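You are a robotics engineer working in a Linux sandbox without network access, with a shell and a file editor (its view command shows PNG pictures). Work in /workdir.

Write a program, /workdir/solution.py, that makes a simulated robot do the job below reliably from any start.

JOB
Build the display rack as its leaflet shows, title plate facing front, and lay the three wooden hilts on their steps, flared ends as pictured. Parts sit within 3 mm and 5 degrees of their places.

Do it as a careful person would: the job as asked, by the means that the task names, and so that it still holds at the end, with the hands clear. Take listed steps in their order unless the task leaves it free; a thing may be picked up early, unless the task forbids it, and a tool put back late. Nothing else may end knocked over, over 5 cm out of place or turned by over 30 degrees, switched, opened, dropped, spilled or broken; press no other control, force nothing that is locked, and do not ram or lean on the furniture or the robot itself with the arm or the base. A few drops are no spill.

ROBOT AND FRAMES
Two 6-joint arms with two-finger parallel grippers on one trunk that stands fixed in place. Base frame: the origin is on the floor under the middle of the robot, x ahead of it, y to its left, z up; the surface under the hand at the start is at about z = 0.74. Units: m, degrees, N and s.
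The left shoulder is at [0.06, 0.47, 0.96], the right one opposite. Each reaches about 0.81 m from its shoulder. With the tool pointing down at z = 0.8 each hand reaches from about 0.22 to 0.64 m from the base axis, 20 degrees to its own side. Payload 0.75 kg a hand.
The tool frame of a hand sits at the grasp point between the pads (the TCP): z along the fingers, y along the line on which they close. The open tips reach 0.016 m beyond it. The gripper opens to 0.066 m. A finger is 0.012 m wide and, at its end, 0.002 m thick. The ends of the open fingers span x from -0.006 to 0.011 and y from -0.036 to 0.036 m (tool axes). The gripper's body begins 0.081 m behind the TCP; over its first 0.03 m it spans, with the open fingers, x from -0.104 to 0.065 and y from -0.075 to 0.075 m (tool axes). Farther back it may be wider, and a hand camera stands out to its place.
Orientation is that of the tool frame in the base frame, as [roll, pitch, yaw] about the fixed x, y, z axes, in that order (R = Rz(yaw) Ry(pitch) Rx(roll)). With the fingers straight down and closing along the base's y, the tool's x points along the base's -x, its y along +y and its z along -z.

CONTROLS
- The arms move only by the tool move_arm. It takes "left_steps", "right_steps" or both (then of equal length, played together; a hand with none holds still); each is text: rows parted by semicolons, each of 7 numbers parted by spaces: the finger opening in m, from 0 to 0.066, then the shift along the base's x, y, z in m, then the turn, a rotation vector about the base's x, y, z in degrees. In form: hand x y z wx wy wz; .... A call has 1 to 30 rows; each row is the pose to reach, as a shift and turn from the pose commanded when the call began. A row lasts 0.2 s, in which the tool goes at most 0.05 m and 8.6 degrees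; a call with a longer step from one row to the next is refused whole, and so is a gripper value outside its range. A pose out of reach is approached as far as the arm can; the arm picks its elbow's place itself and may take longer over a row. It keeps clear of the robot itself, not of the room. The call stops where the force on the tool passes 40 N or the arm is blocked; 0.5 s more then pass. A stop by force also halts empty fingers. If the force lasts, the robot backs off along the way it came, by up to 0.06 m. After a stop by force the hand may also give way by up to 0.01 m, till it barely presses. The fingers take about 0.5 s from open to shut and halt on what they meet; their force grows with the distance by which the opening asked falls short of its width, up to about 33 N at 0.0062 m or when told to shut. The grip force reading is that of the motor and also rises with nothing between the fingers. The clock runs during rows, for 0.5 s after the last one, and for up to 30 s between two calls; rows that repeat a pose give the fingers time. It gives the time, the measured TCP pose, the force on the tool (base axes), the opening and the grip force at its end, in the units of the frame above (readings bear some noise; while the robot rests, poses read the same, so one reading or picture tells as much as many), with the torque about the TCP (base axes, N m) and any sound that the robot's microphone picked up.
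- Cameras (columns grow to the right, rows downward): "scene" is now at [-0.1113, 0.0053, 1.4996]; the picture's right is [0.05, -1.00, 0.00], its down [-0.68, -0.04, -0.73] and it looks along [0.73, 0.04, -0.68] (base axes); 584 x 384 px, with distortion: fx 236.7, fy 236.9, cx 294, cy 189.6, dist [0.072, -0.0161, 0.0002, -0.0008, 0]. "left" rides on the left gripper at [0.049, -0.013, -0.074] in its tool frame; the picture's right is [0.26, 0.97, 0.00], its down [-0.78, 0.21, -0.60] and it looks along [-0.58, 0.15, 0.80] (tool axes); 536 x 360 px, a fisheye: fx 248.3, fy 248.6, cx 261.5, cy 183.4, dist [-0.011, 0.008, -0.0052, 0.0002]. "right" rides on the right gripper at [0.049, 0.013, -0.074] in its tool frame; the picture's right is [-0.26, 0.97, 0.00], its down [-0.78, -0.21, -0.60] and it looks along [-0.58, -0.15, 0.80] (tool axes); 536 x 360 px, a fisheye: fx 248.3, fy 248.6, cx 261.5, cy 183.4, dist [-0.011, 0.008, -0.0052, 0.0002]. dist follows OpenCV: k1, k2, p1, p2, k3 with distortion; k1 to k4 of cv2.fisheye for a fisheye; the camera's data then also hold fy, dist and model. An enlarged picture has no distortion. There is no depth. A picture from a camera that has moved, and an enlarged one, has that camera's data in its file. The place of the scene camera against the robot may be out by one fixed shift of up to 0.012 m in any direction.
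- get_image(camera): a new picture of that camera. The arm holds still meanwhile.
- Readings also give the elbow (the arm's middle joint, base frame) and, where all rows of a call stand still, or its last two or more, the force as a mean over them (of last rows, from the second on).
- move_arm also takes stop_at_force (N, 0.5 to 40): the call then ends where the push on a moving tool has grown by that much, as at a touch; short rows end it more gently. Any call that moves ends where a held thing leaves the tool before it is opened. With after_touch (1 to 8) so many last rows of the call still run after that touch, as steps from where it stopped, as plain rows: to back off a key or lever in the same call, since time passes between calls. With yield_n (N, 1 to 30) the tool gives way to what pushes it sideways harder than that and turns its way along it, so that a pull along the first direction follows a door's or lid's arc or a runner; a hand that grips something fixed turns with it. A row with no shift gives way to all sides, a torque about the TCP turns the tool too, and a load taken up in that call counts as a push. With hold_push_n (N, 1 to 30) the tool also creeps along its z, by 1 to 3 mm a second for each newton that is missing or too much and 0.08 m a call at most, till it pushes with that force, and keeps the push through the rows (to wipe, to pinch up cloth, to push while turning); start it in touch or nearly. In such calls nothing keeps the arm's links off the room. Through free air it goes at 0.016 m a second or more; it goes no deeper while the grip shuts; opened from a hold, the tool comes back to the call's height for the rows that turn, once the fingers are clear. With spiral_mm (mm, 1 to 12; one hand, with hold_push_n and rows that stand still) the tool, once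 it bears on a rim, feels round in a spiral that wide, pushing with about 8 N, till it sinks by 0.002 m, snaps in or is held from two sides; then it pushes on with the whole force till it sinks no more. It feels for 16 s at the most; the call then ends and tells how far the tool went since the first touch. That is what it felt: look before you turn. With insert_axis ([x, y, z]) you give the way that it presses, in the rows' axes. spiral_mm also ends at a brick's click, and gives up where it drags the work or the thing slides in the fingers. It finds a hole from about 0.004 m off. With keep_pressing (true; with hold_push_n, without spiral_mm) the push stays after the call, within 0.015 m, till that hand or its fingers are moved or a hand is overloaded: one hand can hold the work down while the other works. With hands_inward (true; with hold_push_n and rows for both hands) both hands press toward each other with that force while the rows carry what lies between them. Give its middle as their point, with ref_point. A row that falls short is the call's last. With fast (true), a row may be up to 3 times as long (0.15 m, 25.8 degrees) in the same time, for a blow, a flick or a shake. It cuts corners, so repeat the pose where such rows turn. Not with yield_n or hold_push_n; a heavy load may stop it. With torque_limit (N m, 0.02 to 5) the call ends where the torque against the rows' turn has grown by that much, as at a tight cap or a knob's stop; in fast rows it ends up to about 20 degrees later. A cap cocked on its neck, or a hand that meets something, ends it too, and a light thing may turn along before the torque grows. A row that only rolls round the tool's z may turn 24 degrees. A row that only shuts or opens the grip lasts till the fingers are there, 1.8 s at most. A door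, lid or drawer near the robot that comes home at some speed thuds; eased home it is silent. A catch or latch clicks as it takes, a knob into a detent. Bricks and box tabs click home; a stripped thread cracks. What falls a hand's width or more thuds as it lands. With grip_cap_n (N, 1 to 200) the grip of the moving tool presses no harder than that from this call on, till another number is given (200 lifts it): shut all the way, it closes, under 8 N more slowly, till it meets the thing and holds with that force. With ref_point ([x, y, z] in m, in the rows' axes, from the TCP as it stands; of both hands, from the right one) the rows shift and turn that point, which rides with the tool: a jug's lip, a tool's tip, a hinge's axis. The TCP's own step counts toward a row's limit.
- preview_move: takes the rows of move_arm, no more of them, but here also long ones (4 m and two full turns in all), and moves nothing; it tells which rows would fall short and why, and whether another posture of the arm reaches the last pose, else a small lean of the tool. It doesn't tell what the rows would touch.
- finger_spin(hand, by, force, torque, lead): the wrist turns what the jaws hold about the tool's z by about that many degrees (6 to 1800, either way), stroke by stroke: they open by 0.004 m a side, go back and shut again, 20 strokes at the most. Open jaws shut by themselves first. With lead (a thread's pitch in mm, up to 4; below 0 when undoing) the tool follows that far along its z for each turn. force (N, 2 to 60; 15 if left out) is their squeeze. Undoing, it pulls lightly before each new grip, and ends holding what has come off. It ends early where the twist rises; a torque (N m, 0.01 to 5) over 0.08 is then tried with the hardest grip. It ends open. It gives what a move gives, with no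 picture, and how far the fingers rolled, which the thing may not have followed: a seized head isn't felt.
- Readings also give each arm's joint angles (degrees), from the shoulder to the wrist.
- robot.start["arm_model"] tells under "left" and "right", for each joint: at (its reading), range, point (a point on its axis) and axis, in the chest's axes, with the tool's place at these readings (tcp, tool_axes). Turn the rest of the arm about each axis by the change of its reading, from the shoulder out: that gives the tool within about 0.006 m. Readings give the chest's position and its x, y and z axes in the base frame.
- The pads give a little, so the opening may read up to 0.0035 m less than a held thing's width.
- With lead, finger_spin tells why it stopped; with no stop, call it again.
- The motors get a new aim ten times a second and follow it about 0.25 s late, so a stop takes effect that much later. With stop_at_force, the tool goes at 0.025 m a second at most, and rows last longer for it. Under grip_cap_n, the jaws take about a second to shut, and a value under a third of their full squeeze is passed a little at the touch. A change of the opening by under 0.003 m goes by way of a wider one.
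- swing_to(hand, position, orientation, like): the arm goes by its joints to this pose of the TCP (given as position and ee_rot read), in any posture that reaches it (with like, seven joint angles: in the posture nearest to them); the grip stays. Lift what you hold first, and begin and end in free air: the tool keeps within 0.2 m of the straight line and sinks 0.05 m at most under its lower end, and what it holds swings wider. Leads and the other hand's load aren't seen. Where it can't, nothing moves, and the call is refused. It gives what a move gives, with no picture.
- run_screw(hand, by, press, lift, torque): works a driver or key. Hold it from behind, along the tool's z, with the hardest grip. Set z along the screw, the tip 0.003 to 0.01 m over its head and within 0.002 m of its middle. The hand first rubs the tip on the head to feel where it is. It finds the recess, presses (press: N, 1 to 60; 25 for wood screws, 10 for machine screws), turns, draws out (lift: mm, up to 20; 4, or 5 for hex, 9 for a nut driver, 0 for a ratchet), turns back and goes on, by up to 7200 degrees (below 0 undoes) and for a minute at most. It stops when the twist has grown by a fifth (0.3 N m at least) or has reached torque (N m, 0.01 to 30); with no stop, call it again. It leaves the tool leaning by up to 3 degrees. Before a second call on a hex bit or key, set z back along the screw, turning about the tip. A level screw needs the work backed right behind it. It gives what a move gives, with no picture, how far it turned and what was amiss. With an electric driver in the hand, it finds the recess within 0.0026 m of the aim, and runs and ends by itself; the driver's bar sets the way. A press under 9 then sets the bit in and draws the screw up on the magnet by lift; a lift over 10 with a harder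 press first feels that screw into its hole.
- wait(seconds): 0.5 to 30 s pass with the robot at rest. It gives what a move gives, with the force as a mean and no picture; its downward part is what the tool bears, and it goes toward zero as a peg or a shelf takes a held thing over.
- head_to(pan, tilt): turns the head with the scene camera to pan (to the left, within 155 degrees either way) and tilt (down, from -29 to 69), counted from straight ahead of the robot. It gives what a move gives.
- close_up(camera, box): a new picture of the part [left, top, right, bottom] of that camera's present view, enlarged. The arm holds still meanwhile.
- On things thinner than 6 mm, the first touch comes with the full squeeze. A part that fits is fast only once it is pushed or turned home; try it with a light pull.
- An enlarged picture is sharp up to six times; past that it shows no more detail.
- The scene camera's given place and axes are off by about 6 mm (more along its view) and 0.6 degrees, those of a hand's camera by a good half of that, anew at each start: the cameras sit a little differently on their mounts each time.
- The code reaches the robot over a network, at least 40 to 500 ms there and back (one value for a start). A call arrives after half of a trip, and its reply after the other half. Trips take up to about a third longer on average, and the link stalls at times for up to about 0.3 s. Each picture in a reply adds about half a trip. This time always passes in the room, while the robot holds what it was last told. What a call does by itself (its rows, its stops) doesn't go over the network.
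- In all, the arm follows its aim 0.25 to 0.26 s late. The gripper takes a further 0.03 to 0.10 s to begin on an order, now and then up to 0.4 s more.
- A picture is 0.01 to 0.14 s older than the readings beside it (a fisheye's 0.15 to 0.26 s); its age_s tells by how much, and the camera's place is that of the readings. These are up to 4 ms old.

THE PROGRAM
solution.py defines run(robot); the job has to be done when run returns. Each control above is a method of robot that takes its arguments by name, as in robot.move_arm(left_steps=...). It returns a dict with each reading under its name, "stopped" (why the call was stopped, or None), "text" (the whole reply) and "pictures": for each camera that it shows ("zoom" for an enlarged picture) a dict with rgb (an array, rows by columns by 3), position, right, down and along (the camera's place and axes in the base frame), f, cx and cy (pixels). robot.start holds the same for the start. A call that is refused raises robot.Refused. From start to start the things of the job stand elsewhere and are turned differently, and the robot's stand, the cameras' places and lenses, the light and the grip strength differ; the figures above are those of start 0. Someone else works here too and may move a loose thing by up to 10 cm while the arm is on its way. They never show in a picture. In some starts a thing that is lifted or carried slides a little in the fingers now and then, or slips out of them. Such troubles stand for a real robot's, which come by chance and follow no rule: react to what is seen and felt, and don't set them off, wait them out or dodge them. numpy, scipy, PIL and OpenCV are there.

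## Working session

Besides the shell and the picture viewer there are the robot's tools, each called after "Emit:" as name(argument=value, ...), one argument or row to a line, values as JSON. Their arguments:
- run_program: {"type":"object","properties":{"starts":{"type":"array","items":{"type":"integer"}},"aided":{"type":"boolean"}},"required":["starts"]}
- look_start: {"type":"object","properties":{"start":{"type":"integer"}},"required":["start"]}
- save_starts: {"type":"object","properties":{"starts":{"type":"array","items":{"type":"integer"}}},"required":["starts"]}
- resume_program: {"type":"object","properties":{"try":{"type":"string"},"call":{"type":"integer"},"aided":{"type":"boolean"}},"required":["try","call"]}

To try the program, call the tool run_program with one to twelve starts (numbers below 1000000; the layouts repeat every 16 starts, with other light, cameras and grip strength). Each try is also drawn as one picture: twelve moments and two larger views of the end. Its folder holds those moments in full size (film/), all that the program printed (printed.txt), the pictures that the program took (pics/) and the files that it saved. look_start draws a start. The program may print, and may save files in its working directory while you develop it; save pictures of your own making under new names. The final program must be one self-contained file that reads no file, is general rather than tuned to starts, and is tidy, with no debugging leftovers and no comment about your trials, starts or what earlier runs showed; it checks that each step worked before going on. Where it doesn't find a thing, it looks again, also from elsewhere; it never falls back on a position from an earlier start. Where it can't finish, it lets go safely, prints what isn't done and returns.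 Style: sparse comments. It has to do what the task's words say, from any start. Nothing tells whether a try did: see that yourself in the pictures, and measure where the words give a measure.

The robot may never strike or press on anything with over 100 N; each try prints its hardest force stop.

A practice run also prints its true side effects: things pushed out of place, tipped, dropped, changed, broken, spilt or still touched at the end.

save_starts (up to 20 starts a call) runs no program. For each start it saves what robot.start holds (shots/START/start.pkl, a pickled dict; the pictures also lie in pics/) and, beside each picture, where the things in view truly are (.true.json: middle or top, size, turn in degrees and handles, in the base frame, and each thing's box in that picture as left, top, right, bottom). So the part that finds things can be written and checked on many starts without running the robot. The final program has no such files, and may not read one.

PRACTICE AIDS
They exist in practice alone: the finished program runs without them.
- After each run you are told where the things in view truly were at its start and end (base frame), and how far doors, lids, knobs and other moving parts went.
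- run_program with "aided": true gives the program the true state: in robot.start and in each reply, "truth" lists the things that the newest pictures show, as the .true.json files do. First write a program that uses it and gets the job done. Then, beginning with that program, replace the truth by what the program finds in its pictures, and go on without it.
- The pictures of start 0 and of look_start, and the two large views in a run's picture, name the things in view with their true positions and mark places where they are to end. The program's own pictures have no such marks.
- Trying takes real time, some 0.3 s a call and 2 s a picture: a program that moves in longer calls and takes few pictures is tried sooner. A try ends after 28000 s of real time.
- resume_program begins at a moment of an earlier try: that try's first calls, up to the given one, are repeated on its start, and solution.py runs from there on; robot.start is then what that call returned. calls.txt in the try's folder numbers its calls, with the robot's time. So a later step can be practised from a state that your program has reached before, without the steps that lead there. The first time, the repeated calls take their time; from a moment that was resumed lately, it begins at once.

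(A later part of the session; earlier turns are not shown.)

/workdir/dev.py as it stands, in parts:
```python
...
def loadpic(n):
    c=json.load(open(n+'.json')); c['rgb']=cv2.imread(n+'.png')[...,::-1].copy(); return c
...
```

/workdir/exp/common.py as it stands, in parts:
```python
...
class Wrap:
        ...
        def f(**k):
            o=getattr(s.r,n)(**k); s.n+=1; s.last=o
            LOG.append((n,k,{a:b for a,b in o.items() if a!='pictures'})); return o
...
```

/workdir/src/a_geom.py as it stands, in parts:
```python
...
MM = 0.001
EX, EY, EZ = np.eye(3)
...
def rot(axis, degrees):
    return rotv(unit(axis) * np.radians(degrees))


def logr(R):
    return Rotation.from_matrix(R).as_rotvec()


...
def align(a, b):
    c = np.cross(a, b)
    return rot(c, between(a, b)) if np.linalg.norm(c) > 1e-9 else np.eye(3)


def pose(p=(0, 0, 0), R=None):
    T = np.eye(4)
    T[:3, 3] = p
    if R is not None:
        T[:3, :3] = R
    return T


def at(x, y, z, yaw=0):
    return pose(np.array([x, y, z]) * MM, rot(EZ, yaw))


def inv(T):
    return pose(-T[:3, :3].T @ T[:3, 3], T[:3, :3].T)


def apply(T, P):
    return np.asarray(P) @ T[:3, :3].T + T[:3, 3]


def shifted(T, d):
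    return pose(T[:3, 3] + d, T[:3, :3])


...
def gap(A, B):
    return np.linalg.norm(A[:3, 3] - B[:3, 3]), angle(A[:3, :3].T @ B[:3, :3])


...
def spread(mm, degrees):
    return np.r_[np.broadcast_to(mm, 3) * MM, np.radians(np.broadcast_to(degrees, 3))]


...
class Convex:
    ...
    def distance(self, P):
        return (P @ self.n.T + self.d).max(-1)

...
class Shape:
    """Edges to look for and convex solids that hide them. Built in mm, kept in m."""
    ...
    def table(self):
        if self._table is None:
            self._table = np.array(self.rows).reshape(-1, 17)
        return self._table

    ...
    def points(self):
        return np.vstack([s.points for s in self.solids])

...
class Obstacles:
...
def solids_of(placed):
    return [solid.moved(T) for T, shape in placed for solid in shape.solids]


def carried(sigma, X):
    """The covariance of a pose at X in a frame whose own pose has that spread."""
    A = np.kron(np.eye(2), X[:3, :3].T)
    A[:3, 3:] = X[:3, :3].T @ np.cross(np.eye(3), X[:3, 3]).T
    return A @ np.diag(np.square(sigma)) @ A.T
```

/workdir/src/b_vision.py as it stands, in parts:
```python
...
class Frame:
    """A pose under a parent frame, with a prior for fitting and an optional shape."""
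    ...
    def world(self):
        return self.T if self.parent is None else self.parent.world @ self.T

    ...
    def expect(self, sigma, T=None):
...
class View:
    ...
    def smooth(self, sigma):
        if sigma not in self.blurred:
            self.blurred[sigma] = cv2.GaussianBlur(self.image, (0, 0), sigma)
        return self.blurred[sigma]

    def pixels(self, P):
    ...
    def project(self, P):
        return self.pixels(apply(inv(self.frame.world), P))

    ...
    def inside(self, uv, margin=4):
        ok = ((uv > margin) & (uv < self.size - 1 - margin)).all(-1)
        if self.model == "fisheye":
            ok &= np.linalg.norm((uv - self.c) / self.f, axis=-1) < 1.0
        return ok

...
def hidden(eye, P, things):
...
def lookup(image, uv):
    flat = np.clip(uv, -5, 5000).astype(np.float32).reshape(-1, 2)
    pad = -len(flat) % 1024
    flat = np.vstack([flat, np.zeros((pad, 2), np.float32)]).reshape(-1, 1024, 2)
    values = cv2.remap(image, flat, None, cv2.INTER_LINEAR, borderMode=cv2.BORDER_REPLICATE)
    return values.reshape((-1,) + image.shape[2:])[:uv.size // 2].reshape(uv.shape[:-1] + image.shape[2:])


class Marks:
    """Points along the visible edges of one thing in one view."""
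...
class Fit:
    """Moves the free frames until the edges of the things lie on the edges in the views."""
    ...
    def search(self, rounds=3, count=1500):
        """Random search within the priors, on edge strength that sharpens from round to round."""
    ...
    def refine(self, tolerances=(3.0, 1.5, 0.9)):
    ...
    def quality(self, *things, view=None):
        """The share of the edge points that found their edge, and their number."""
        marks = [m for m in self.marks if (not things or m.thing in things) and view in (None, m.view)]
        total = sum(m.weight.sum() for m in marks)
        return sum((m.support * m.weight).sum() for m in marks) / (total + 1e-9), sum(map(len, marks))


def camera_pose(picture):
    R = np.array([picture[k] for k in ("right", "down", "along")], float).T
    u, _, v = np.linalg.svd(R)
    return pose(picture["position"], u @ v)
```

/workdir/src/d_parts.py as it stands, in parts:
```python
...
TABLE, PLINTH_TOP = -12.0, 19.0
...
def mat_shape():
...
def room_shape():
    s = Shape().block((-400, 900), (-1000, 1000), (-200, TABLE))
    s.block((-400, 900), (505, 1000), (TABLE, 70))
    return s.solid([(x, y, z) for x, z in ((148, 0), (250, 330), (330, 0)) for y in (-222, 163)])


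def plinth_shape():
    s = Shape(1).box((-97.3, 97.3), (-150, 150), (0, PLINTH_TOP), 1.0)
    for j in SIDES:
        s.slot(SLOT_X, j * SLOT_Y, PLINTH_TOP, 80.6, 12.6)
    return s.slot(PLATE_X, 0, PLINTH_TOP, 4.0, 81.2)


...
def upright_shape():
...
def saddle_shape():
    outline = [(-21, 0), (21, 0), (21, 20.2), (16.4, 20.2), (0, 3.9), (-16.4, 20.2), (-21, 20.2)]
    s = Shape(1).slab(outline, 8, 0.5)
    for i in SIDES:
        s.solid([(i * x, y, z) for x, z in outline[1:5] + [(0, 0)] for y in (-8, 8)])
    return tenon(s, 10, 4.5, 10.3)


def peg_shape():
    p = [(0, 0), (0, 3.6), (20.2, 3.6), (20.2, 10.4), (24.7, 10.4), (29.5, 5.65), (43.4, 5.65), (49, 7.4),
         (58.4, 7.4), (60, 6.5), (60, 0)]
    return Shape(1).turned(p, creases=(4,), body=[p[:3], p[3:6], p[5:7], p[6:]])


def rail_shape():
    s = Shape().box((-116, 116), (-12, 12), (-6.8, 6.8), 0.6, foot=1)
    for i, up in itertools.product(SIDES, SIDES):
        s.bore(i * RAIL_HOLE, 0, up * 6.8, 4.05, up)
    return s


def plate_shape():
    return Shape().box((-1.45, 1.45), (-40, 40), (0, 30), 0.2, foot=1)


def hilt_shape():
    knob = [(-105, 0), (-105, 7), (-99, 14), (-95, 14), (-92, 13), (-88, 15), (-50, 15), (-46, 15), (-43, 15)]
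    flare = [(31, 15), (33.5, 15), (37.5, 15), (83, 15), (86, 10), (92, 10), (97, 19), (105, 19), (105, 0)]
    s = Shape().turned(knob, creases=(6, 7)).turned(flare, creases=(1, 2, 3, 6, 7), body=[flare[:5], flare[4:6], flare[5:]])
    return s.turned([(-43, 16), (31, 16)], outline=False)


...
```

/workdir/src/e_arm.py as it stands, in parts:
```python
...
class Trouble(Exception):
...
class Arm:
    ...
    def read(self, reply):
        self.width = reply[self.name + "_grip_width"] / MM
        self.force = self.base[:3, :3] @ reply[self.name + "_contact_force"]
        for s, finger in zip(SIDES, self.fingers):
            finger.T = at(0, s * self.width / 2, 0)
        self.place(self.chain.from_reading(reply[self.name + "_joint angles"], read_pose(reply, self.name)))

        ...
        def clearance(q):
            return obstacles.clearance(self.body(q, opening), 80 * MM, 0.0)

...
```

View /workdir/tmp/a.png

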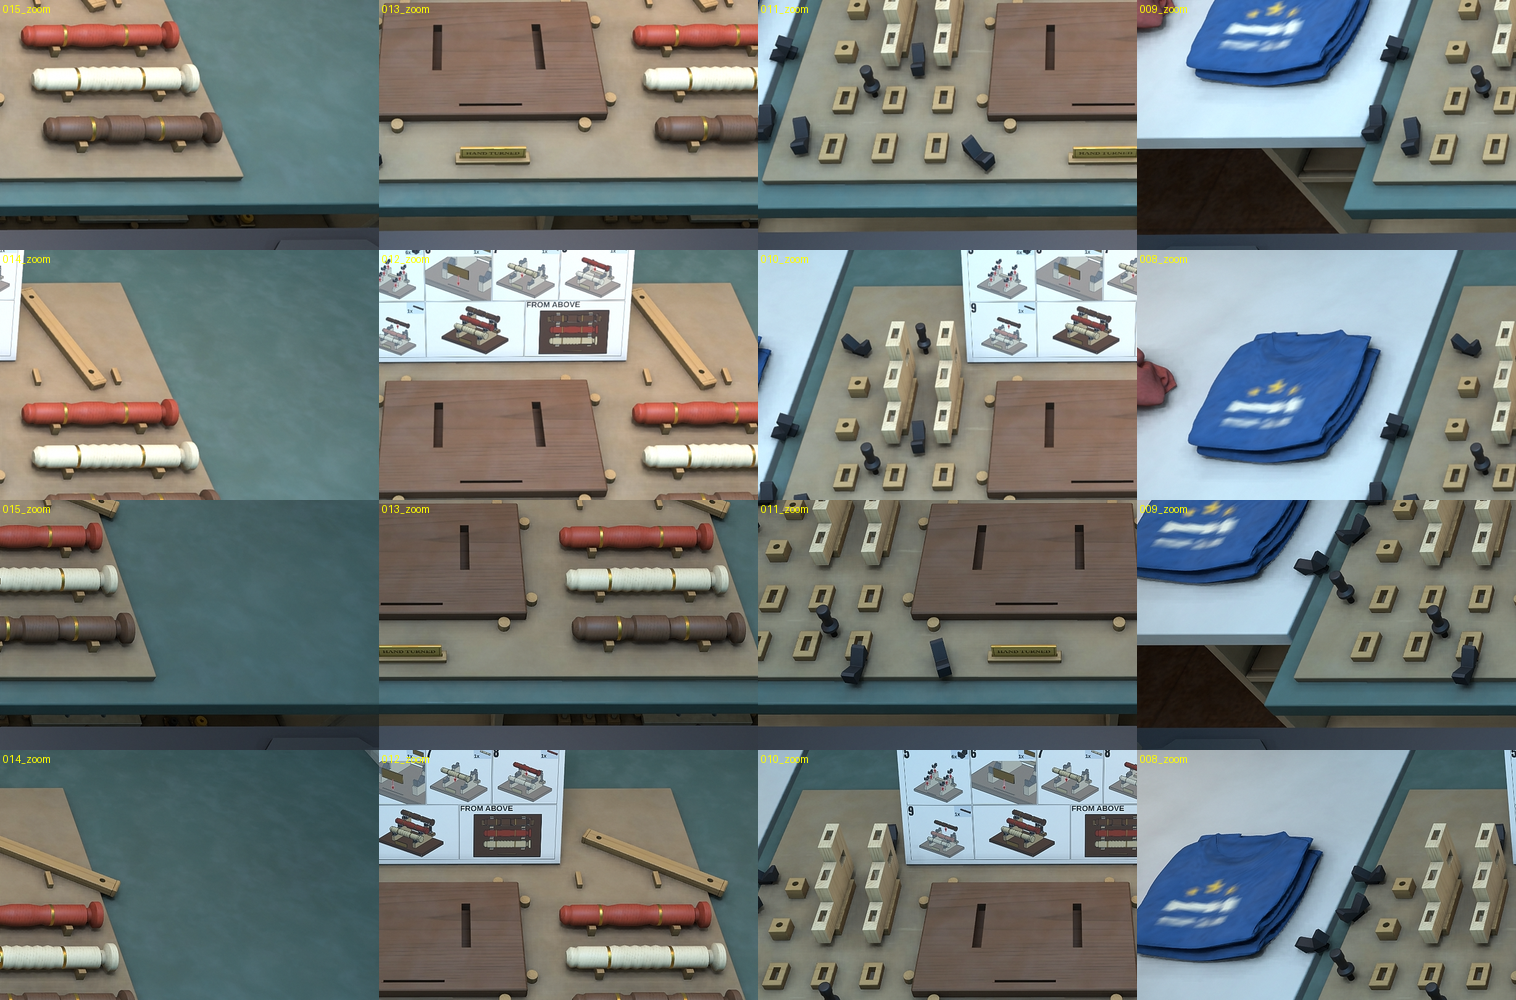

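```bash
cd /workdir && cat > src/f_kinds.py <<'E'


# ---------------------------------------------------------------- sorts of parts

PAD = np.array([3.0, 0, 13.0])


class Grasp:
    def __init__(self, T, width, cost=0.0):
        self.T, self.width, self.cost = T, width, cost


class Kind:
    """How a part looks, how it can lie and where it can be pinched.

    colour: brightness range, redness and greenness, as logarithms against the mat.
    turns: the rotations that leave it the same. downs: directions that can point down at rest.
    pinches: point, closing axis, width and cost.
    """

    def __init__(self, name, count, shape, colour, turns, downs, pinches, homes=()):
        self.name, self.count, self.shape, self.colour = name, count, shape, colour
        self.downs, self.pinches, self.homes = downs, pinches, homes
        self.turns = [pose(R=R) for R in turns]
        self.centre = (shape.points.min(0) + shape.points.max(0)) / 2
        self.radius = np.linalg.norm(shape.points - self.centre, axis=1).max()
        self.pitch = np.clip(self.radius / 25, 1.4 * MM, 3 * MM)
        self._grasps = None

    def resting(self, R):
        return pose(-(R @ self.centre) * [1, 1, 0] - EZ * (self.shape.points @ R[2]).min(), R)

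    def rests(self, downs):
        """Poses on the plane z = 0, turned in steps that the edge search can bridge."""
        poses = []
        for down in map(unit, downs):
            period = 360 / sum(np.allclose(S[:3, :3] @ down, down) for S in self.turns)
            count = int(np.ceil(np.radians(period) * self.radius / (3.2 * self.pitch))) if period > 20 else 1
            R = align(down, -EZ) if down[2] < 0.99 else rot(EX, 180)
            poses += [self.resting(rot(EZ, period * k / count) @ R) for k in range(count)]
        return poses

    def nearest(self, goal, T):
        return min((goal @ S for S in self.turns), key=lambda G: gap(G, T)[1])

    def likeness(self, rgb, mat):
        """From 0 to 1: how like this part's colour each pixel is."""
        if self.colour is None:
            return np.ones(rgb.shape[:-1], np.float32)
        r, g, b = np.moveaxis(np.log((rgb + 6) / (np.float32(mat) + 6)), -1, 0)
        low, high, red, green = self.colour
        light = (r + g + b) / 3
        off = ((light - np.clip(light, low, high)) / 0.2) ** 2 + ((r - b - red) / 0.3) ** 2
        return np.exp(-0.5 * (off + ((g - (r + b) / 2 - green) / 0.14) ** 2) ** 2)


def sorts():
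    def about(axis, count):
        return [rot(axis, 360 * k / count) for k in range(count)]

    def hilt(colour, look, x):
        return Kind(colour + " hilt", 1, hilt_shape(), look, about(EZ, 24), [(1, 0, -0.02)],
                    [((0, 0, -4), EY, 31, 0)], [at(x, -310, 22) @ pose(R=rot(EX, 90))])

    upright = Kind("upright", 2, upright_shape(), (0.0, 0.8, 0.0, 0.0), about(EZ, 1), [-EZ, EY, -EY],
                   [], [at(57.5, y, 16) for y in (215, 285)])
    rail = Kind("rail", 1, rail_shape(), (-0.2, 0.5, 0.25, 0.0), about(EZ, 2) + [rot(EX, 180), rot(EY, 180)], [-EZ, EY],
                [], [at(112.5, -305, 16.8, 90)])
    peg = Kind("peg", 2, peg_shape(), (-3.0, -0.6, -0.55, 0.0), about(EZ, 24), [-EZ, (1, 0, 0.09), EZ], [])
    saddle = Kind("saddle", 6, saddle_shape(), (-3.0, -0.6, -0.55, 0.0), about(EZ, 2),
                  [-EZ, EY, EZ, EX, (0.684, 0, -0.73)], [])
    plate = Kind("title plate", 1, plate_shape(), (-0.3, 0.8, 0.6, 0.1), about(EZ, 1), [EX, -EX], [], [at(-152.5, 0, 0.5)])
    return [upright, rail, peg, saddle, plate, hilt("cream", (0.2, 1.0, -0.2, 0.0), -47.5),
            hilt("red", (-0.8, 0.2, 0.8, -0.4), 27.5), hilt("brown", (-0.9, -0.1, 0.0, -0.15), -122.5)]
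E
cat > src/g_find.py <<'E'


# ---------------------------------------------------------------- finding parts

class Overhead(View):
    """What one eye saw of a rectangle of the table, redrawn as if it looked straight down."""

    def __init__(self, views, low, high, pitch):
        self.eye, self.pitch = views[0].frame.world[:3, 3], pitch
        x, y = np.meshgrid(np.arange(low[0], high[0], pitch), np.arange(high[1], low[1], -pitch))
        P = np.dstack([x, y, 0 * x])
        rgb, seen = np.zeros(P.shape, np.float32), np.zeros(x.shape, np.uint8)
        for view in views:
            uv = view.project(P)
            here = view.inside(uv, 2)
            blur = round(0.3 * pitch * view.f[0] / self.eye[2], 1)
            rgb[here], seen[here] = lookup(view.smooth(blur * (blur > 0.5)), uv[here]), 1
        super().__init__(dict(rgb=rgb, f=self.eye[2] / pitch, cx=(self.eye[0] - low[0]) / pitch,
                              cy=(high[1] - self.eye[1]) / pitch), Frame(pose(self.eye, np.diag([1.0, -1, -1]))))
        self.seen = cv2.erode(seen, np.ones((5, 5), np.uint8))

    def prepare(self, likeness):
        """Edge strength near each pixel for 16 directions, first of either sign and then darker inside."""
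        self.alike = cv2.dilate(likeness.astype(np.float32), np.ones((5, 5), np.uint8)) * self.seen
        level = np.log(self.image + 12)
        gx, gy = (cv2.Sobel(level, cv2.CV_32F, i, 1 - i, scale=1 / 8) for i in (1, 0))
        xx, xy, yy = ((a * b).mean(-1) for a, b in ((gx, gx), (gx, gy), (gy, gy)))
        maps = np.zeros((2, 16) + self.seen.shape, np.float32)
        for k in range(16):
            c, s = np.float32([np.cos(k * np.pi / 8), np.sin(k * np.pi / 8)])
            along = c * c * xx + 2 * c * s * xy + s * s * yy
            edge = along / (along + 5 * (xx + yy - along) + 0.04 ** 2) * self.alike
            for signed, e in enumerate((edge, edge * ((c * gx + s * gy).sum(-1) > 0))):
                maps[signed, k] = cv2.GaussianBlur(e, (0, 0), 0.9)
        self.maps = maps.ravel()
        return self

    def scores(self, shape, T, reach, spacing):
        """How well the edges of a shape fit at each shift of up to so many pixels."""
        thing = Frame(T, shape=shape)
        m = Marks(self, thing, [thing], spacing)
        steps, (w, h) = np.arange(-reach, reach + 1), self.size
        if len(m) < 8:
            return np.zeros((len(steps), len(steps)))
        turn = np.rint(np.arctan2(m.normal[:, 1], m.normal[:, 0]) * 8 / np.pi).astype(int) % 16
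        index = (turn + 16 * (m.sign != 0)) * w * h + np.rint(m.uv).astype(int) @ [1, w]
        found = self.maps.take(index[:, None] + (steps[:, None] * w + steps).ravel(), mode="clip")
        return (m.weight @ found / (m.weight.sum() + 2)).reshape(len(steps), -1)

    def proposals(self, kind, poses, spots, reach):
        """Scores and poses of the best fits round each spot, the best first."""
        out, n = [], int(reach / self.pitch) + 1
        for spot in spots:
            u, v = np.rint(self.project(spot)).astype(int)
            if self.alike[max(v - n, 0):v + n, max(u - n, 0):u + n].sum() * self.pitch ** 2 < 0.3 * kind.radius ** 2:
                continue
            starts = [shifted(T, spot) for T in poses]
            all_scores = np.array([self.scores(kind.shape, T, n, kind.radius / self.pitch / 4) for T in starts])
            for _ in range(6):
                k, i, j = np.unravel_index(all_scores.argmax(), all_scores.shape)
                scale = self.pitch * (1 - apply(starts[k], kind.centre)[2] / self.eye[2])
                out.append((all_scores[k, i, j], shifted(starts[k], np.array([j - n, n - i, 0]) * scale)))
                all_scores[:, max(i - 3, 0):i + 4, max(j - 3, 0):j + 4] = 0
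        return sorted(out, key=lambda p: -p[0])


def grid(low, high, step):
    x, y = (np.linspace(a, b, 1 + max(1, int(np.ceil((b - a) / step)))) for a, b in zip(low[:2], high[:2]))
    return np.array([(a, b, 0) for a in (x[1:] + x[:-1]) / 2 for b in (y[1:] + y[:-1]) / 2])
E
cat > tmp/t1.py <<'E'
from dev import *
import time
def load(run):
    P=[loadpic(p[:-4]) for p in sorted(glob.glob(run+'/pics/*_scene.png')+glob.glob(run+'/pics/*_zoom.png'))[1:]]
    return P
def truth(n):
    d=json.load(open('shots/%d/pics/000_scene.true.json'%(n%16))); return d['things'] if isinstance(d,dict) else d
K={k.name:k for k in sorts()}
def kit(P):
    scene=Frame(shifted(camera_pose(P[0]),[-0.5,0,-0.752])); views=[View(p,scene) for p in P]
    plinth=Kind('plinth',1,plinth_shape(),None,[np.eye(3)],[],[])
    o=Overhead(views[:1],(-0.45,-0.5),(0.45,0.5),0.004); o.prepare(np.ones(o.seen.shape))
    pr=o.proposals(plinth,[at(0,0,0,a) for a in range(-21,22,3)],grid((-0.21,-0.25),(0.21,0.25),0.14),0.072)
    scene.T=inv(pr[0][1])@scene.T
    things=[Frame(None,None,mat_shape()),Frame(None,None,plinth.shape)]
    scene.expect(np.diag(spread(6,0.6)**2)+carried(spread([4,4,2],[0.2,0.2,1.5]),scene.T))
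    F=Fit(views[:1],things,things,[scene]).search().refine(); q0=F.quality()
    scene.expect(scene.cov*9); F=Fit(views[1:],things,things,[scene]).search(2).refine()
    return scene,views,things,(pr[0][0],[p[0] for p in pr if gap(p[1],pr[0][1])[0]>0.03][0],q0[0],F.quality()[0])
if __name__=='__main__':
  stats={}
  for run in sorted(glob.glob('runs/015_*')):
    n=int(run.split('start')[1]); P=load(run); t0=time.time(); scene,views,things,info=kit(P)
    tr=truth(n); U=min([t['centre'] for t in tr if t['name']=='stepped upright'],key=lambda c:c[1]); O=np.array([U[0]-0.0575,U[1]-0.215,0.752])
    B=camera_pose(P[0])@inv(scene.T)
    print(n,np.array(info),(B[:3,3]-O)*1000,np.degrees(logr(B[:3,:3])),'%.1fs'%(time.time()-t0))
    g=grid((-0.17,-0.42),(0.29,0.41),0.02); g=g[~hidden(scene.T[:3,3],g+[0,0,0.001],things+[Frame(None,None,room_shape())])]
    v=views[0]; mat=np.median(lookup(v.image,v.project(g)),0)
    for t in tr:
        c=np.array(t['centre'])-O; a=rot(EZ,t['yaw'])@EX; b=rot(EZ,t['yaw'])@EY; nm=t['name']
        pts={'stepped upright':[c+[x,0,z] for x,z in((-.07,-.008),(-.025,.01),(-.02,.022),(.025,.04),(.03,.052))],'oak tie rail':[c+a*s+[0,0,.007] for s in(-.05,0,.05)],'locking peg':[c+[0,0,z] for z in (-.005,.02)],
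         'hilt saddle':[c+[0,0,-.002]],'brass title plate':[c+[0,y,z] for y in(-.02,0,.02) for z in (0,.005,.011)]}.get(nm,[c+a*s for s in(-.06,0,.06)] if 'hilt' in nm else [])
        for p in pts:
            for w in views[1:]:
                uv=w.project(p)
                if w.inside(uv):
                    r,gg,bb=np.log((lookup(w.image,uv[None])[0]+6)/(mat+6)); stats.setdefault(nm,[]).append([(r+gg+bb)/3,r-bb,gg-(r+bb)/2]); break
    for nm,pts in (('mat',g),('teal',[[-.2,y,-.012] for y in(-.3,0,.3)]+[[0,-.47,-.012]]),('plinth',[[0,0,.019],[.05,.1,.019]])):
        for r,gg,bb in np.log((lookup(v.image,v.project(np.array(pts)))+6)/(mat+6)): stats.setdefault(nm,[]).append([(r+gg+bb)/3,r-bb,gg-(r+bb)/2])
  for k,s in stats.items(): print(k,*np.percentile(s,[5,25,50,75,95],axis=0).T)
E
./py tmp/t1.py
```

```text
16 [0.57 0.36 0.62 0.77] [ 6.97 -5.98  2.32] [-0.29 -0.19 -0.1 ] 1.5s
17 [0.56 0.37 0.61 0.78] [ 3.09 10.13 -3.07] [ 0.32 -0.12  0.32] 1.5s
18 [0.54 0.35 0.61 0.76] [-0.18 -4.14  4.7 ] [-0.4  -0.21  0.26] 1.6s
19 [0.59 0.42 0.61 0.77] [-8.32 -0.85 -2.58] [-0.44  0.26 -0.09] 1.7s
20 [0.57 0.36 0.59 0.76] [16.57 -1.68 -4.12] [ 0.38 -0.31  0.25] 1.4s
21 [0.58 0.37 0.58 0.77] [-12.49  -0.58  -3.82] [ 0.12  0.29 -0.54] 1.7s
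23 [0.56 0.38 0.54 0.75] [-3.62  5.53 -6.73] [0.02 0.36 0.78] 1.5s
25 [0.42 0.4  0.15 0.15] [-251.53 -151.63  -12.21] [ 0.21  1.5  -0.08] 2.1s
27 [0.55 0.35 0.61 0.77] [ 0.99 -0.58  7.4 ] [ 0.73 -0.11 -0.12] 2.1s
28 [0.53 0.36 0.57 0.74] [ -0.   -11.32   7.54] [-0.01 -0.24 -0.17] 2.1s
30 [0.51 0.32 0.59 0.78] [-1.35 -6.85 13.43] [-0.3  -0.74  0.19] 2.1s
31 [0.59 0.4  0.6  0.76] [-7.17 12.41  1.01] [0.24 0.48 0.26] 2.0s
stepped upright [-0.21 -0.05  0.33  0.39  0.43] [-0.12 -0.08 -0.06 -0.02  0.03] [-0.    0.01  0.02  0.03  0.05]
oak tie rail [0.07 0.08 0.09 0.12 0.28] [-0.16  0.31  0.33  0.35  0.37] [0.02 0.02 0.02 0.02 0.08]
locking peg [-1.63 -1.5  -1.31 -1.2  -0.97] [-0.59 -0.52 -0.46 -0.39  0.11] [-0.06 -0.04 -0.03 -0.02  0.  ]
hilt saddle [-1.3  -1.18 -1.08 -0.87  0.08] [-0.55 -0.5  -0.46 -0.4  -0.01] [-0.06 -0.06 -0.05 -0.04  0.02]
brass title plate [-0.76 -0.64 -0.56 -0.5   0.04] [-0.15  0.38  0.43  0.49  0.58] [-0.05  0.2   0.21  0.23  0.29]
cream wooden hilt [-0.8   0.43  0.45  0.48  0.5 ] [-0.15 -0.14 -0.12 -0.1   0.53] [-0.04 -0.01 -0.    0.    0.06]
red wooden hilt [-1.07 -0.29 -0.27 -0.23 -0.2 ] [0.52 0.55 0.59 0.61 0.66] [-0.34 -0.33 -0.32 -0.32  0.02]
brown wooden hilt [-0.65 -0.4  -0.36 -0.34 -0.31] [-0.04  0.    0.02  0.04  0.44] [-0.09 -0.09 -0.08 -0.07 -0.02]
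mat [-0.63 -0.12  0.    0.09  0.32] [-0.19 -0.06  0.    0.1   0.44] [-0.07 -0.02 -0.01  0.01  0.02]
teal [-0.51 -0.18 -0.15 -0.12 -0.09] [-0.58 -0.56 -0.51 -0.43 -0.26] [-0.05  0.07  0.08  0.08  0.09]
plinth [-0.45 -0.3  -0.27 -0.22 -0.2 ] [0.1  0.12 0.14 0.16 0.19] [-0.08 -0.08 -0.08 -0.07  0.03]
```

```bash
cd /workdir && python3 - <<'E'
import re
p='src/f_kinds.py'; s=open(p).read()
s=s.replace('(0.0, 0.8, 0.0, 0.0)','(-0.25, 0.7, -0.04, 0.02)').replace('(-0.2, 0.5, 0.25, 0.0)','(-0.4, 0.4, 0.33, 0.02)').replace('(-3.0, -0.6, -0.55, 0.0)','(-2.5, -0.75, -0.42, -0.04)')
s=s.replace('(-0.3, 0.8, 0.6, 0.1)','(-0.8, 0.7, 0.5, 0.2)').replace('(0.2, 1.0, -0.2, 0.0)','(0.15, 0.9, -0.12, 0.0)').replace('(-0.8, 0.2, 0.8, -0.4)','(-0.8, 0.1, 0.6, -0.32)').replace('(-0.9, -0.1, 0.0, -0.15)','(-0.9, -0.25, 0.02, -0.09)')
s=s.replace('red) / 0.3)','red) / 0.26)')
open(p,'w').write(s)
p='src/g_find.py'; s=open(p).read()
s+='''

class Part(Frame):
    def __init__(self, kind, T, sigma):
        super().__init__(T, None, kind.shape, kind.name)
        self.kind, self.placed, self.sigma, self.merit = kind, False, sigma, 0.0
        self.loosen(sigma)

    @property
    def centre(self):
        return apply(self.world, self.kind.centre)

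    def loosen(self, sigma):
        """A prior about the part's middle, in the kit's axes."""
        return self.expect(carried(sigma, shifted(self.world, -self.centre)))


FLAT, TUMBLED = spread([2, 2, 0.4], [0.4, 0.4, 5]), spread(5, 7)
AREA = np.array([[-0.26, -0.56], [0.3, 0.54]])


class Bench:
    """What is known of the things on the table, in the kit's frame."""

    def __init__(self, robot):
        self.robot, self.kinds = robot, sorts()
        self.mat, self.room = Frame(shape=mat_shape()), Frame(shape=room_shape())
        self.plinth = Frame(shape=plinth_shape())
        self.parts, self.suspects, self.head, self.views = [], [], None, []

    @property
    def things(self):
        return [self.mat, self.plinth] + self.parts

    def loose(self, kind):
        return [p for p in self.parts if p.kind is kind and not p.placed]

    def missing(self, kind):
        return kind.count - sum(p.kind is kind for p in self.parts)

    def mat_colour(self, views):
        P = grid((-0.17, -0.42), (0.29, 0.41), 0.02) + EZ * MM
        P = P[~hidden(views[0].frame.world[:3, 3], P, self.things + [self.room] + views[0].bystanders)]
        seen = np.vstack([lookup(v.image, uv)[v.inside(uv)] for v in views for uv in [v.project(P)]])
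        return np.median(seen if len(seen) > 10 else views[0].image.reshape(-1, 3), axis=0)

    def zooms(self, view, P):
        """Enlarged pictures from the head that cover these points."""
        uv = view.project(P)
        uv = uv[view.inside(uv)]
        tile, low, high = view.size * 0.58 * view.f[0] / view.size[0], uv.min(0), uv.max(0)
        counts = np.maximum(np.ceil(((high - low) / tile - 0.1) / 0.9), 1).astype(int)
        last = np.clip(high - tile, 0, view.size - tile)
        corners = map(np.array, itertools.product(*map(np.linspace, np.minimum(low, last), last, counts)))
        boxes = [np.r_[c, c + tile].astype(int).tolist() for c in corners if ((uv >= c) & (uv < c + tile)).all(1).sum() > 3]
        return [View(self.robot.close_up(camera="scene", box=box)["pictures"]["zoom"], view.frame) for box in boxes]

    def find_kit(self):
        """Fixes the kit's frame. Returns the pose of the robot's base in it."""
        kit = Shape(0)
        kit.rows, kit.solids = self.mat.shape.rows[:8] + self.plinth.shape.rows, self.plinth.shape.solids
        kit = Kind("kit", 1, kit, None, [], [], [])
        for pan, tilt in ((0, 47), (0, 40), (15, 52), (-15, 52)):
            self.robot.head_to(pan=pan, tilt=tilt)
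            picture = self.robot.get_image(camera="scene")["pictures"]["scene"]
            guess = shifted(camera_pose(picture), [-0.5, 0, -0.752])
            self.head = Frame(guess)
            self.whole = View(picture, self.head)
            plan = Overhead([self.whole], (-0.55, -0.75), (0.6, 0.75), 0.004)
            plan.prepare(plan.seen)
            poses = [at(0, 0, 0, yaw) for yaw in np.arange(-12, 13, 2)]
            for _, T in plan.proposals(kit, poses, grid((-0.21, -0.21), (0.21, 0.21), 0.14), 0.072)[:8]:
                self.head.T = inv(T) @ guess
                self.head.expect(np.diag(spread(6, 0.6) ** 2) + carried(spread([4, 4, 2], [0.2, 0.2, 1.5]), self.head.T))
                if Fit([self.whole], self.things, self.things, [self.head]).search().refine().quality()[0] > 0.42:
                    self.photograph()
                    return self.head.T @ inv(camera_pose(picture))
        raise Trouble("the plinth is nowhere to be seen")

    def photograph(self, area=AREA):
        self.views = self.zooms(self.whole, grid(*area, 0.04))
        self.head.expect(4 * self.head.cov + np.diag(spread(0.5, 0.05) ** 2))
        Fit(self.views, self.things, self.things + [self.room], [self.head]).search(2).refine()

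    def supported(self, kind, T, eye):
        """The pose moved along the line of sight onto the plinth, the mat or the table."""
        centre = apply(T, kind.centre)
        for level, thing in ((PLINTH_TOP, self.plinth), (0.0, self.mat), (TABLE, None)):
            move = (centre - eye) * level * MM / (centre[2] - eye[2])
            if thing is None or thing.shape.solids[0].distance((centre + move) * [1, 1, 0] - EZ * MM * np.sign(0.5 - level)) < 0:
                return shifted(T, move)

    def examine(self, kind, T, views, sigma):
        """Fits a part near that pose; its merit tells how well edges and colour bear it out."""
        part = Part(kind, T, sigma)
        blockers = self.things + [self.room, part]
        fit = Fit(views, [part], blockers, [part]).search(2, 400).refine((2.0, 0.9))
        if fit.marks:
            quality, count = fit.quality()
            whole = sum(len(Marks(m.view, part, [part])) for m in fit.marks)
            alike = np.concatenate([np.max([kind.likeness(lookup(m.view.image, m.uv + k * MM * m.scale[:, None] * m.normal),
                                                          m.view.mat) for k in (-2, 2)], axis=0) for m in fit.marks])
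            part.merit = quality * min(1, 1.6 * count / whole, 1.6 * alike.mean(), count / 25)
        return part

    def overlaps(self, part):
        others = [p for p in self.parts + [self.plinth] if p is not part]
        return Obstacles(solids_of((p.world, p.shape) for p in others)).clearance([(part.world, part.shape)], 0.0) < -3 * MM

    def hunt(self, kind, views, area, downs, sigma=FLAT, also=(), enough=0.55):
        """Adds the missing parts of this kind that the views show in the area, lying with one of these sides down."""
        mat = self.mat_colour(views)
        for view in views:
            view.mat = mat
        found = [self.examine(kind, T, views, spread([1, 1, 0.4], [0.4, 0.4, 1])) for T in kind.homes]
        self.adopt(found, enough)
        if not self.missing(kind):
            return
        border = kind.radius + 0.06
        plan = Overhead(views, area[0] - border, area[1] + border, kind.pitch)
        known = [p for p in self.parts if p.parent is None and p.kind.colour == kind.colour]
        alike = kind.likeness(plan.image, mat)
        for solid in solids_of((p.world, p.shape) for p in known):
            cv2.fillConvexPoly(alike, cv2.convexHull(np.rint(plan.project(solid.skin)).astype(np.int32)), 0)
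        step = np.clip(0.16 * plan.eye[2], 0.05, 0.12)
        proposals = plan.prepare(alike).proposals(kind, kind.rests(downs), grid(*area, step), step / 2)
        found, tried = [], []
        for score, T in proposals:
            T = self.supported(kind, T, plan.eye)
            centre = apply(T, kind.centre)
            rivals = sum(np.linalg.norm(centre - c) < 0.6 * kind.radius for c in tried)
            if score > max(0.22, 0.55 * proposals[0][0]) and rivals < 4 and len(tried) < 8 + 6 * self.missing(kind):
                tried.append(centre)
                found.append(self.examine(kind, T, views + list(also), sigma))
                found[-1].score = score
        self.adopt(found, enough)
        return found

    def adopt(self, found, enough):
        for part in sorted(found, key=lambda p: -p.merit):
            if part.merit > enough and self.missing(part.kind) and not self.overlaps(part):
                self.parts.append(part)
'''
open(p,'w').write(s)
E
cat > tmp/t2.py <<'E'
from dev import *
import time
class Fake:
    def __init__(s,run):
        s.P=[loadpic(p[:-4]) for p in sorted(glob.glob(run+'/pics/*_scene.png')+glob.glob(run+'/pics/*_zoom.png'))[1:]]
    def head_to(s,**k): pass
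    def get_image(s,**k): return {'pictures':{'scene':s.P[0]}}
def truth(n):
    d=json.load(open('shots/%d/pics/000_scene.true.json'%(n%16))); return d['things'] if isinstance(d,dict) else d
def bench(run):
    r=Fake(run); b=Bench(r); b.zooms=lambda v,P:[View(p,v.frame) for p in r.P[1:]]; b.base=b.find_kit(); return b
def origin(tr):
    U=min([t['centre'] for t in tr if t['name']=='stepped upright'],key=lambda c:c[1]); return np.array([U[0]-0.0575,U[1]-0.215,0.752])
def err(p,tr,O):
    c=[t for t in tr if all(w in t['name'] for w in p.name.split())]; t=min(c,key=lambda t:np.linalg.norm(t['centre']-O-p.centre)); return (p.centre-t['centre']+O)*1000,t
if __name__=='__main__':
  for run in sys.argv[1:]:
    n=int(run.split('start')[1]); t0=time.time(); b=bench(run); tr=truth(n); O=origin(tr); out=[]
    print('==',n,(inv(b.base)[:3,3]-O)*1000,'%.1fs'%(time.time()-t0))
    for k in b.kinds:
        t0=time.time(); f=b.hunt(k,b.views,AREA,k.downs[:2]) or []
        s='%s %d/%d %.1fs:'%(k.name,k.count-b.missing(k),k.count,time.time()-t0)
        for p in b.loose(k):
            e=np.linalg.norm(err(p,tr,O)[0]); s+=' %.2f'%p.merit+('(%.0fmm!)'%e if e>2.5 else '')
        rest=[p for p in f if p not in b.parts and not b.overlaps(p)]
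        for p in sorted(rest,key=lambda p:-p.merit)[:2]: s+=' [%.2f/%.2f %.0fmm]'%(p.merit,p.score,np.linalg.norm(err(p,tr,O)[0]))
        out.append(s)
    print(' | '.join(out))
E
(./py tmp/t2.py runs/015_start{16,17,18,19,20,21} > tmp/o1.txt 2>&1 &  ./py tmp/t2.py runs/015_start{23,25,27,28,30,31} > tmp/o2.txt 2>&1; wait); cat tmp/o1.txt tmp/o2.txt; cat py
```

```text
== 16 [ 6.96 -5.99  2.31] 2.5s
upright 2/2 0.3s: 0.81 0.75 | rail 1/1 5.5s: 0.89 [0.71/0.41 14mm] [0.68/0.42 34mm] | peg 2/2 7.1s: 0.85 0.85 [0.81/0.47 0mm] [0.61/0.42 28mm] | saddle 6/6 6.1s: 0.90 0.90 0.90 0.90 0.76 0.76 [0.74/0.36 1mm] [0.74/0.52 1mm] | title plate 1/1 0.1s: 0.92 | cream hilt 1/1 0.2s: 0.69 | red hilt 1/1 0.2s: 0.76 | brown hilt 1/1 0.2s: 0.73
== 17 [ 3.09 10.13 -3.07] 1.5s
upright 2/2 0.3s: 0.82 0.77 | rail 1/1 5.8s: 0.89 [0.63/0.48 9mm] [0.62/0.49 10mm] | peg 2/2 7.9s: 0.89 0.89 [0.80/0.34 0mm] [0.55/0.34 38mm] | saddle 6/6 8.7s: 0.91 0.91 0.91 0.90 0.81 0.81 [0.81/0.39 1mm] [0.77/0.50 1mm] | title plate 1/1 0.2s: 0.91 | cream hilt 1/1 0.4s: 0.69 | red hilt 1/1 0.4s: 0.73 | brown hilt 1/1 0.3s: 0.68
== 18 [-0.18 -4.14  4.7 ] 2.3s
upright 2/2 0.2s: 0.79 0.72 | rail 1/1 0.2s: 0.84 | peg 2/2 8.9s: 0.86 0.86 [0.86/0.53 0mm] [0.85/0.42 0mm] | saddle 6/6 7.7s: 0.85 0.85 0.83 0.83 0.83 0.82 [0.82/0.56 1mm] [0.82/0.42 1mm] | title plate 1/1 0.1s: 0.89 | cream hilt 1/1 0.3s: 0.69 | red hilt 1/1 0.3s: 0.72 | brown hilt 1/1 0.2s: 0.64
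== 19 [-8.32 -0.85 -2.57] 1.9s
upright 2/2 0.3s: 0.80 0.78 | rail 1/1 5.5s: 0.87 [0.70/0.42 8mm] [0.65/0.39 20mm] | peg 2/2 7.9s: 0.88 0.87 [0.68/0.41 1mm] [0.48/0.33 207mm] | saddle 6/6 7.4s: 0.88 0.88 0.88 0.88 0.84 0.75 [0.74/0.35 1mm] [0.74/0.49 1mm] | title plate 1/1 0.2s: 0.87 | cream hilt 1/1 0.3s: 0.70 | red hilt 0/1 3.5s: [0.54/0.31 8mm] [0.53/0.36 7mm] | brown hilt 1/1 0.3s: 0.68
== 20 [16.56 -1.69 -4.14] 1.7s
upright 2/2 0.3s: 0.77 0.74 | rail 1/1 0.2s: 0.87 | peg 2/2 7.7s: 0.88 0.87 [0.84/0.51 0mm] [0.84/0.33 0mm] | saddle 6/6 6.7s: 0.81 0.81 0.81 0.79 0.79 0.76 [0.76/0.56 1mm] [0.76/0.38 1mm] | title plate 1/1 0.1s: 0.92 | cream hilt 1/1 0.3s: 0.67 | red hilt 1/1 0.3s: 0.71 | brown hilt 1/1 0.3s: 0.70
== 21 [-12.49  -0.58  -3.81] 1.7s
upright 2/2 0.2s: 0.79 0.74 | rail 1/1 0.2s: 0.84 | peg 2/2 9.5s: 0.87 0.87 [0.87/0.34 0mm] [0.86/0.35 0mm] | saddle 6/6 7.4s: 0.86 0.86 0.85 0.78 0.72 0.72 [0.70/0.45 1mm] [0.67/0.35 1mm] | title plate 1/1 0.1s: 0.90 | cream hilt 1/1 0.3s: 0.70 | red hilt 1/1 0.3s: 0.66 | brown hilt 0/1 13.6s: [0.54/0.51 7mm] [0.40/0.48 8mm]
== 23 [-3.63  5.52 -6.72] 1.9s
upright 2/2 0.3s: 0.76 0.75 | rail 1/1 0.2s: 0.84 | peg 1/2 7.1s: 0.78 [0.48/0.31 52mm] [0.39/0.43 90mm] | saddle 6/6 6.2s: 0.80 0.79 0.79 0.73 0.73 0.73 [0.72/0.35 0mm] [0.72/0.55 1mm] | title plate 1/1 0.1s: 0.92 | cream hilt 1/1 0.3s: 0.66 | red hilt 1/1 0.3s: 0.71 | brown hilt 1/1 0.2s: 0.65
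== 25 [13.8   4.43 20.22] 1.8s
upright 2/2 0.2s: 0.76 0.71 | rail 1/1 4.2s: 0.87 [0.87/0.50 1mm] [0.71/0.38 8mm] | peg 2/2 8.7s: 0.76 0.73 [0.45/0.32 255mm] [0.42/0.32 80mm] | saddle 6/6 7.7s: 0.80 0.80 0.80 0.79 0.77 0.73 [0.69/0.39 2mm] [0.69/0.45 1mm] | title plate 1/1 0.3s: 0.70(3mm!) | cream hilt 1/1 0.4s: 0.62 | red hilt 1/1 0.3s: 0.60 | brown hilt 1/1 0.5s: 0.60
== 27 [ 0.98 -0.59  7.38] 2.1s
upright 2/2 0.4s: 0.80 0.76 | rail 1/1 6.5s: 0.87 [0.72/0.44 14mm] [0.71/0.47 13mm] | peg 2/2 10.0s: 0.88 0.87 [0.87/0.38 0mm] [0.83/0.40 0mm] | saddle 6/6 7.0s: 0.84 0.79 0.78 0.73 0.73 0.72 [0.72/0.55 1mm] [0.72/0.35 1mm] | title plate 1/1 0.2s: 0.89 | cream hilt 1/1 0.3s: 0.71 | red hilt 1/1 0.3s: 0.70 | brown hilt 1/1 0.3s: 0.71
== 28 [ -0.01 -11.33   7.54] 2.0s
upright 2/2 0.3s: 0.78 0.73 | rail 1/1 5.3s: 0.85 [0.85/0.43 1mm] [0.60/0.46 11mm] | peg 2/2 8.4s: 0.88 0.87 [0.87/0.53 1mm] [0.86/0.36 0mm] | saddle 6/6 6.8s: 0.86 0.85 0.85 0.85 0.80 0.80 [0.79/0.40 2mm] [0.79/0.60 2mm] | title plate 1/1 0.1s: 0.90 | cream hilt 1/1 0.3s: 0.68 | red hilt 1/1 0.3s: 0.70 | brown hilt 1/1 0.2s: 0.69
== 30 [-1.35 -6.85 13.44] 1.9s
upright 2/2 0.3s: 0.79 0.76 | rail 1/1 4.7s: 0.87 [0.69/0.51 8mm] [0.59/0.48 21mm] | peg 2/2 7.6s: 0.88 0.88 [0.88/0.44 0mm] [0.65/0.42 29mm] | saddle 6/6 7.3s: 0.88 0.88 0.88 0.88 0.86 0.86 [0.86/0.43 1mm] [0.86/0.35 1mm] | title plate 1/1 0.2s: 0.92 | cream hilt 1/1 0.4s: 0.68 | red hilt 1/1 0.4s: 0.73 | brown hilt 1/1 0.4s: 0.70
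== 31 [-7.18 12.41  0.98] 1.8s
upright 2/2 0.4s: 0.80 0.78 | rail 1/1 0.2s: 0.85 | peg 2/2 8.8s: 0.87 0.86 [0.86/0.33 1mm] [0.46/0.34 71mm] | saddle 6/6 6.7s: 0.85 0.85 0.85 0.85 0.75 0.71 [0.71/0.46 0mm] [0.70/0.34 1mm] | title plate 1/1 0.1s: 0.80 | cream hilt 1/1 0.3s: 0.67 | red hilt 1/1 0.4s: 0.66 | brown hilt 1/1 0.4s: 0.69
#!/bin/sh
cd /workdir; OMP_NUM_THREADS=1 OPENBLAS_NUM_THREADS=1 PYTHONPATH=/workdir:$PYTHONPATH exec python3 "$@"
```

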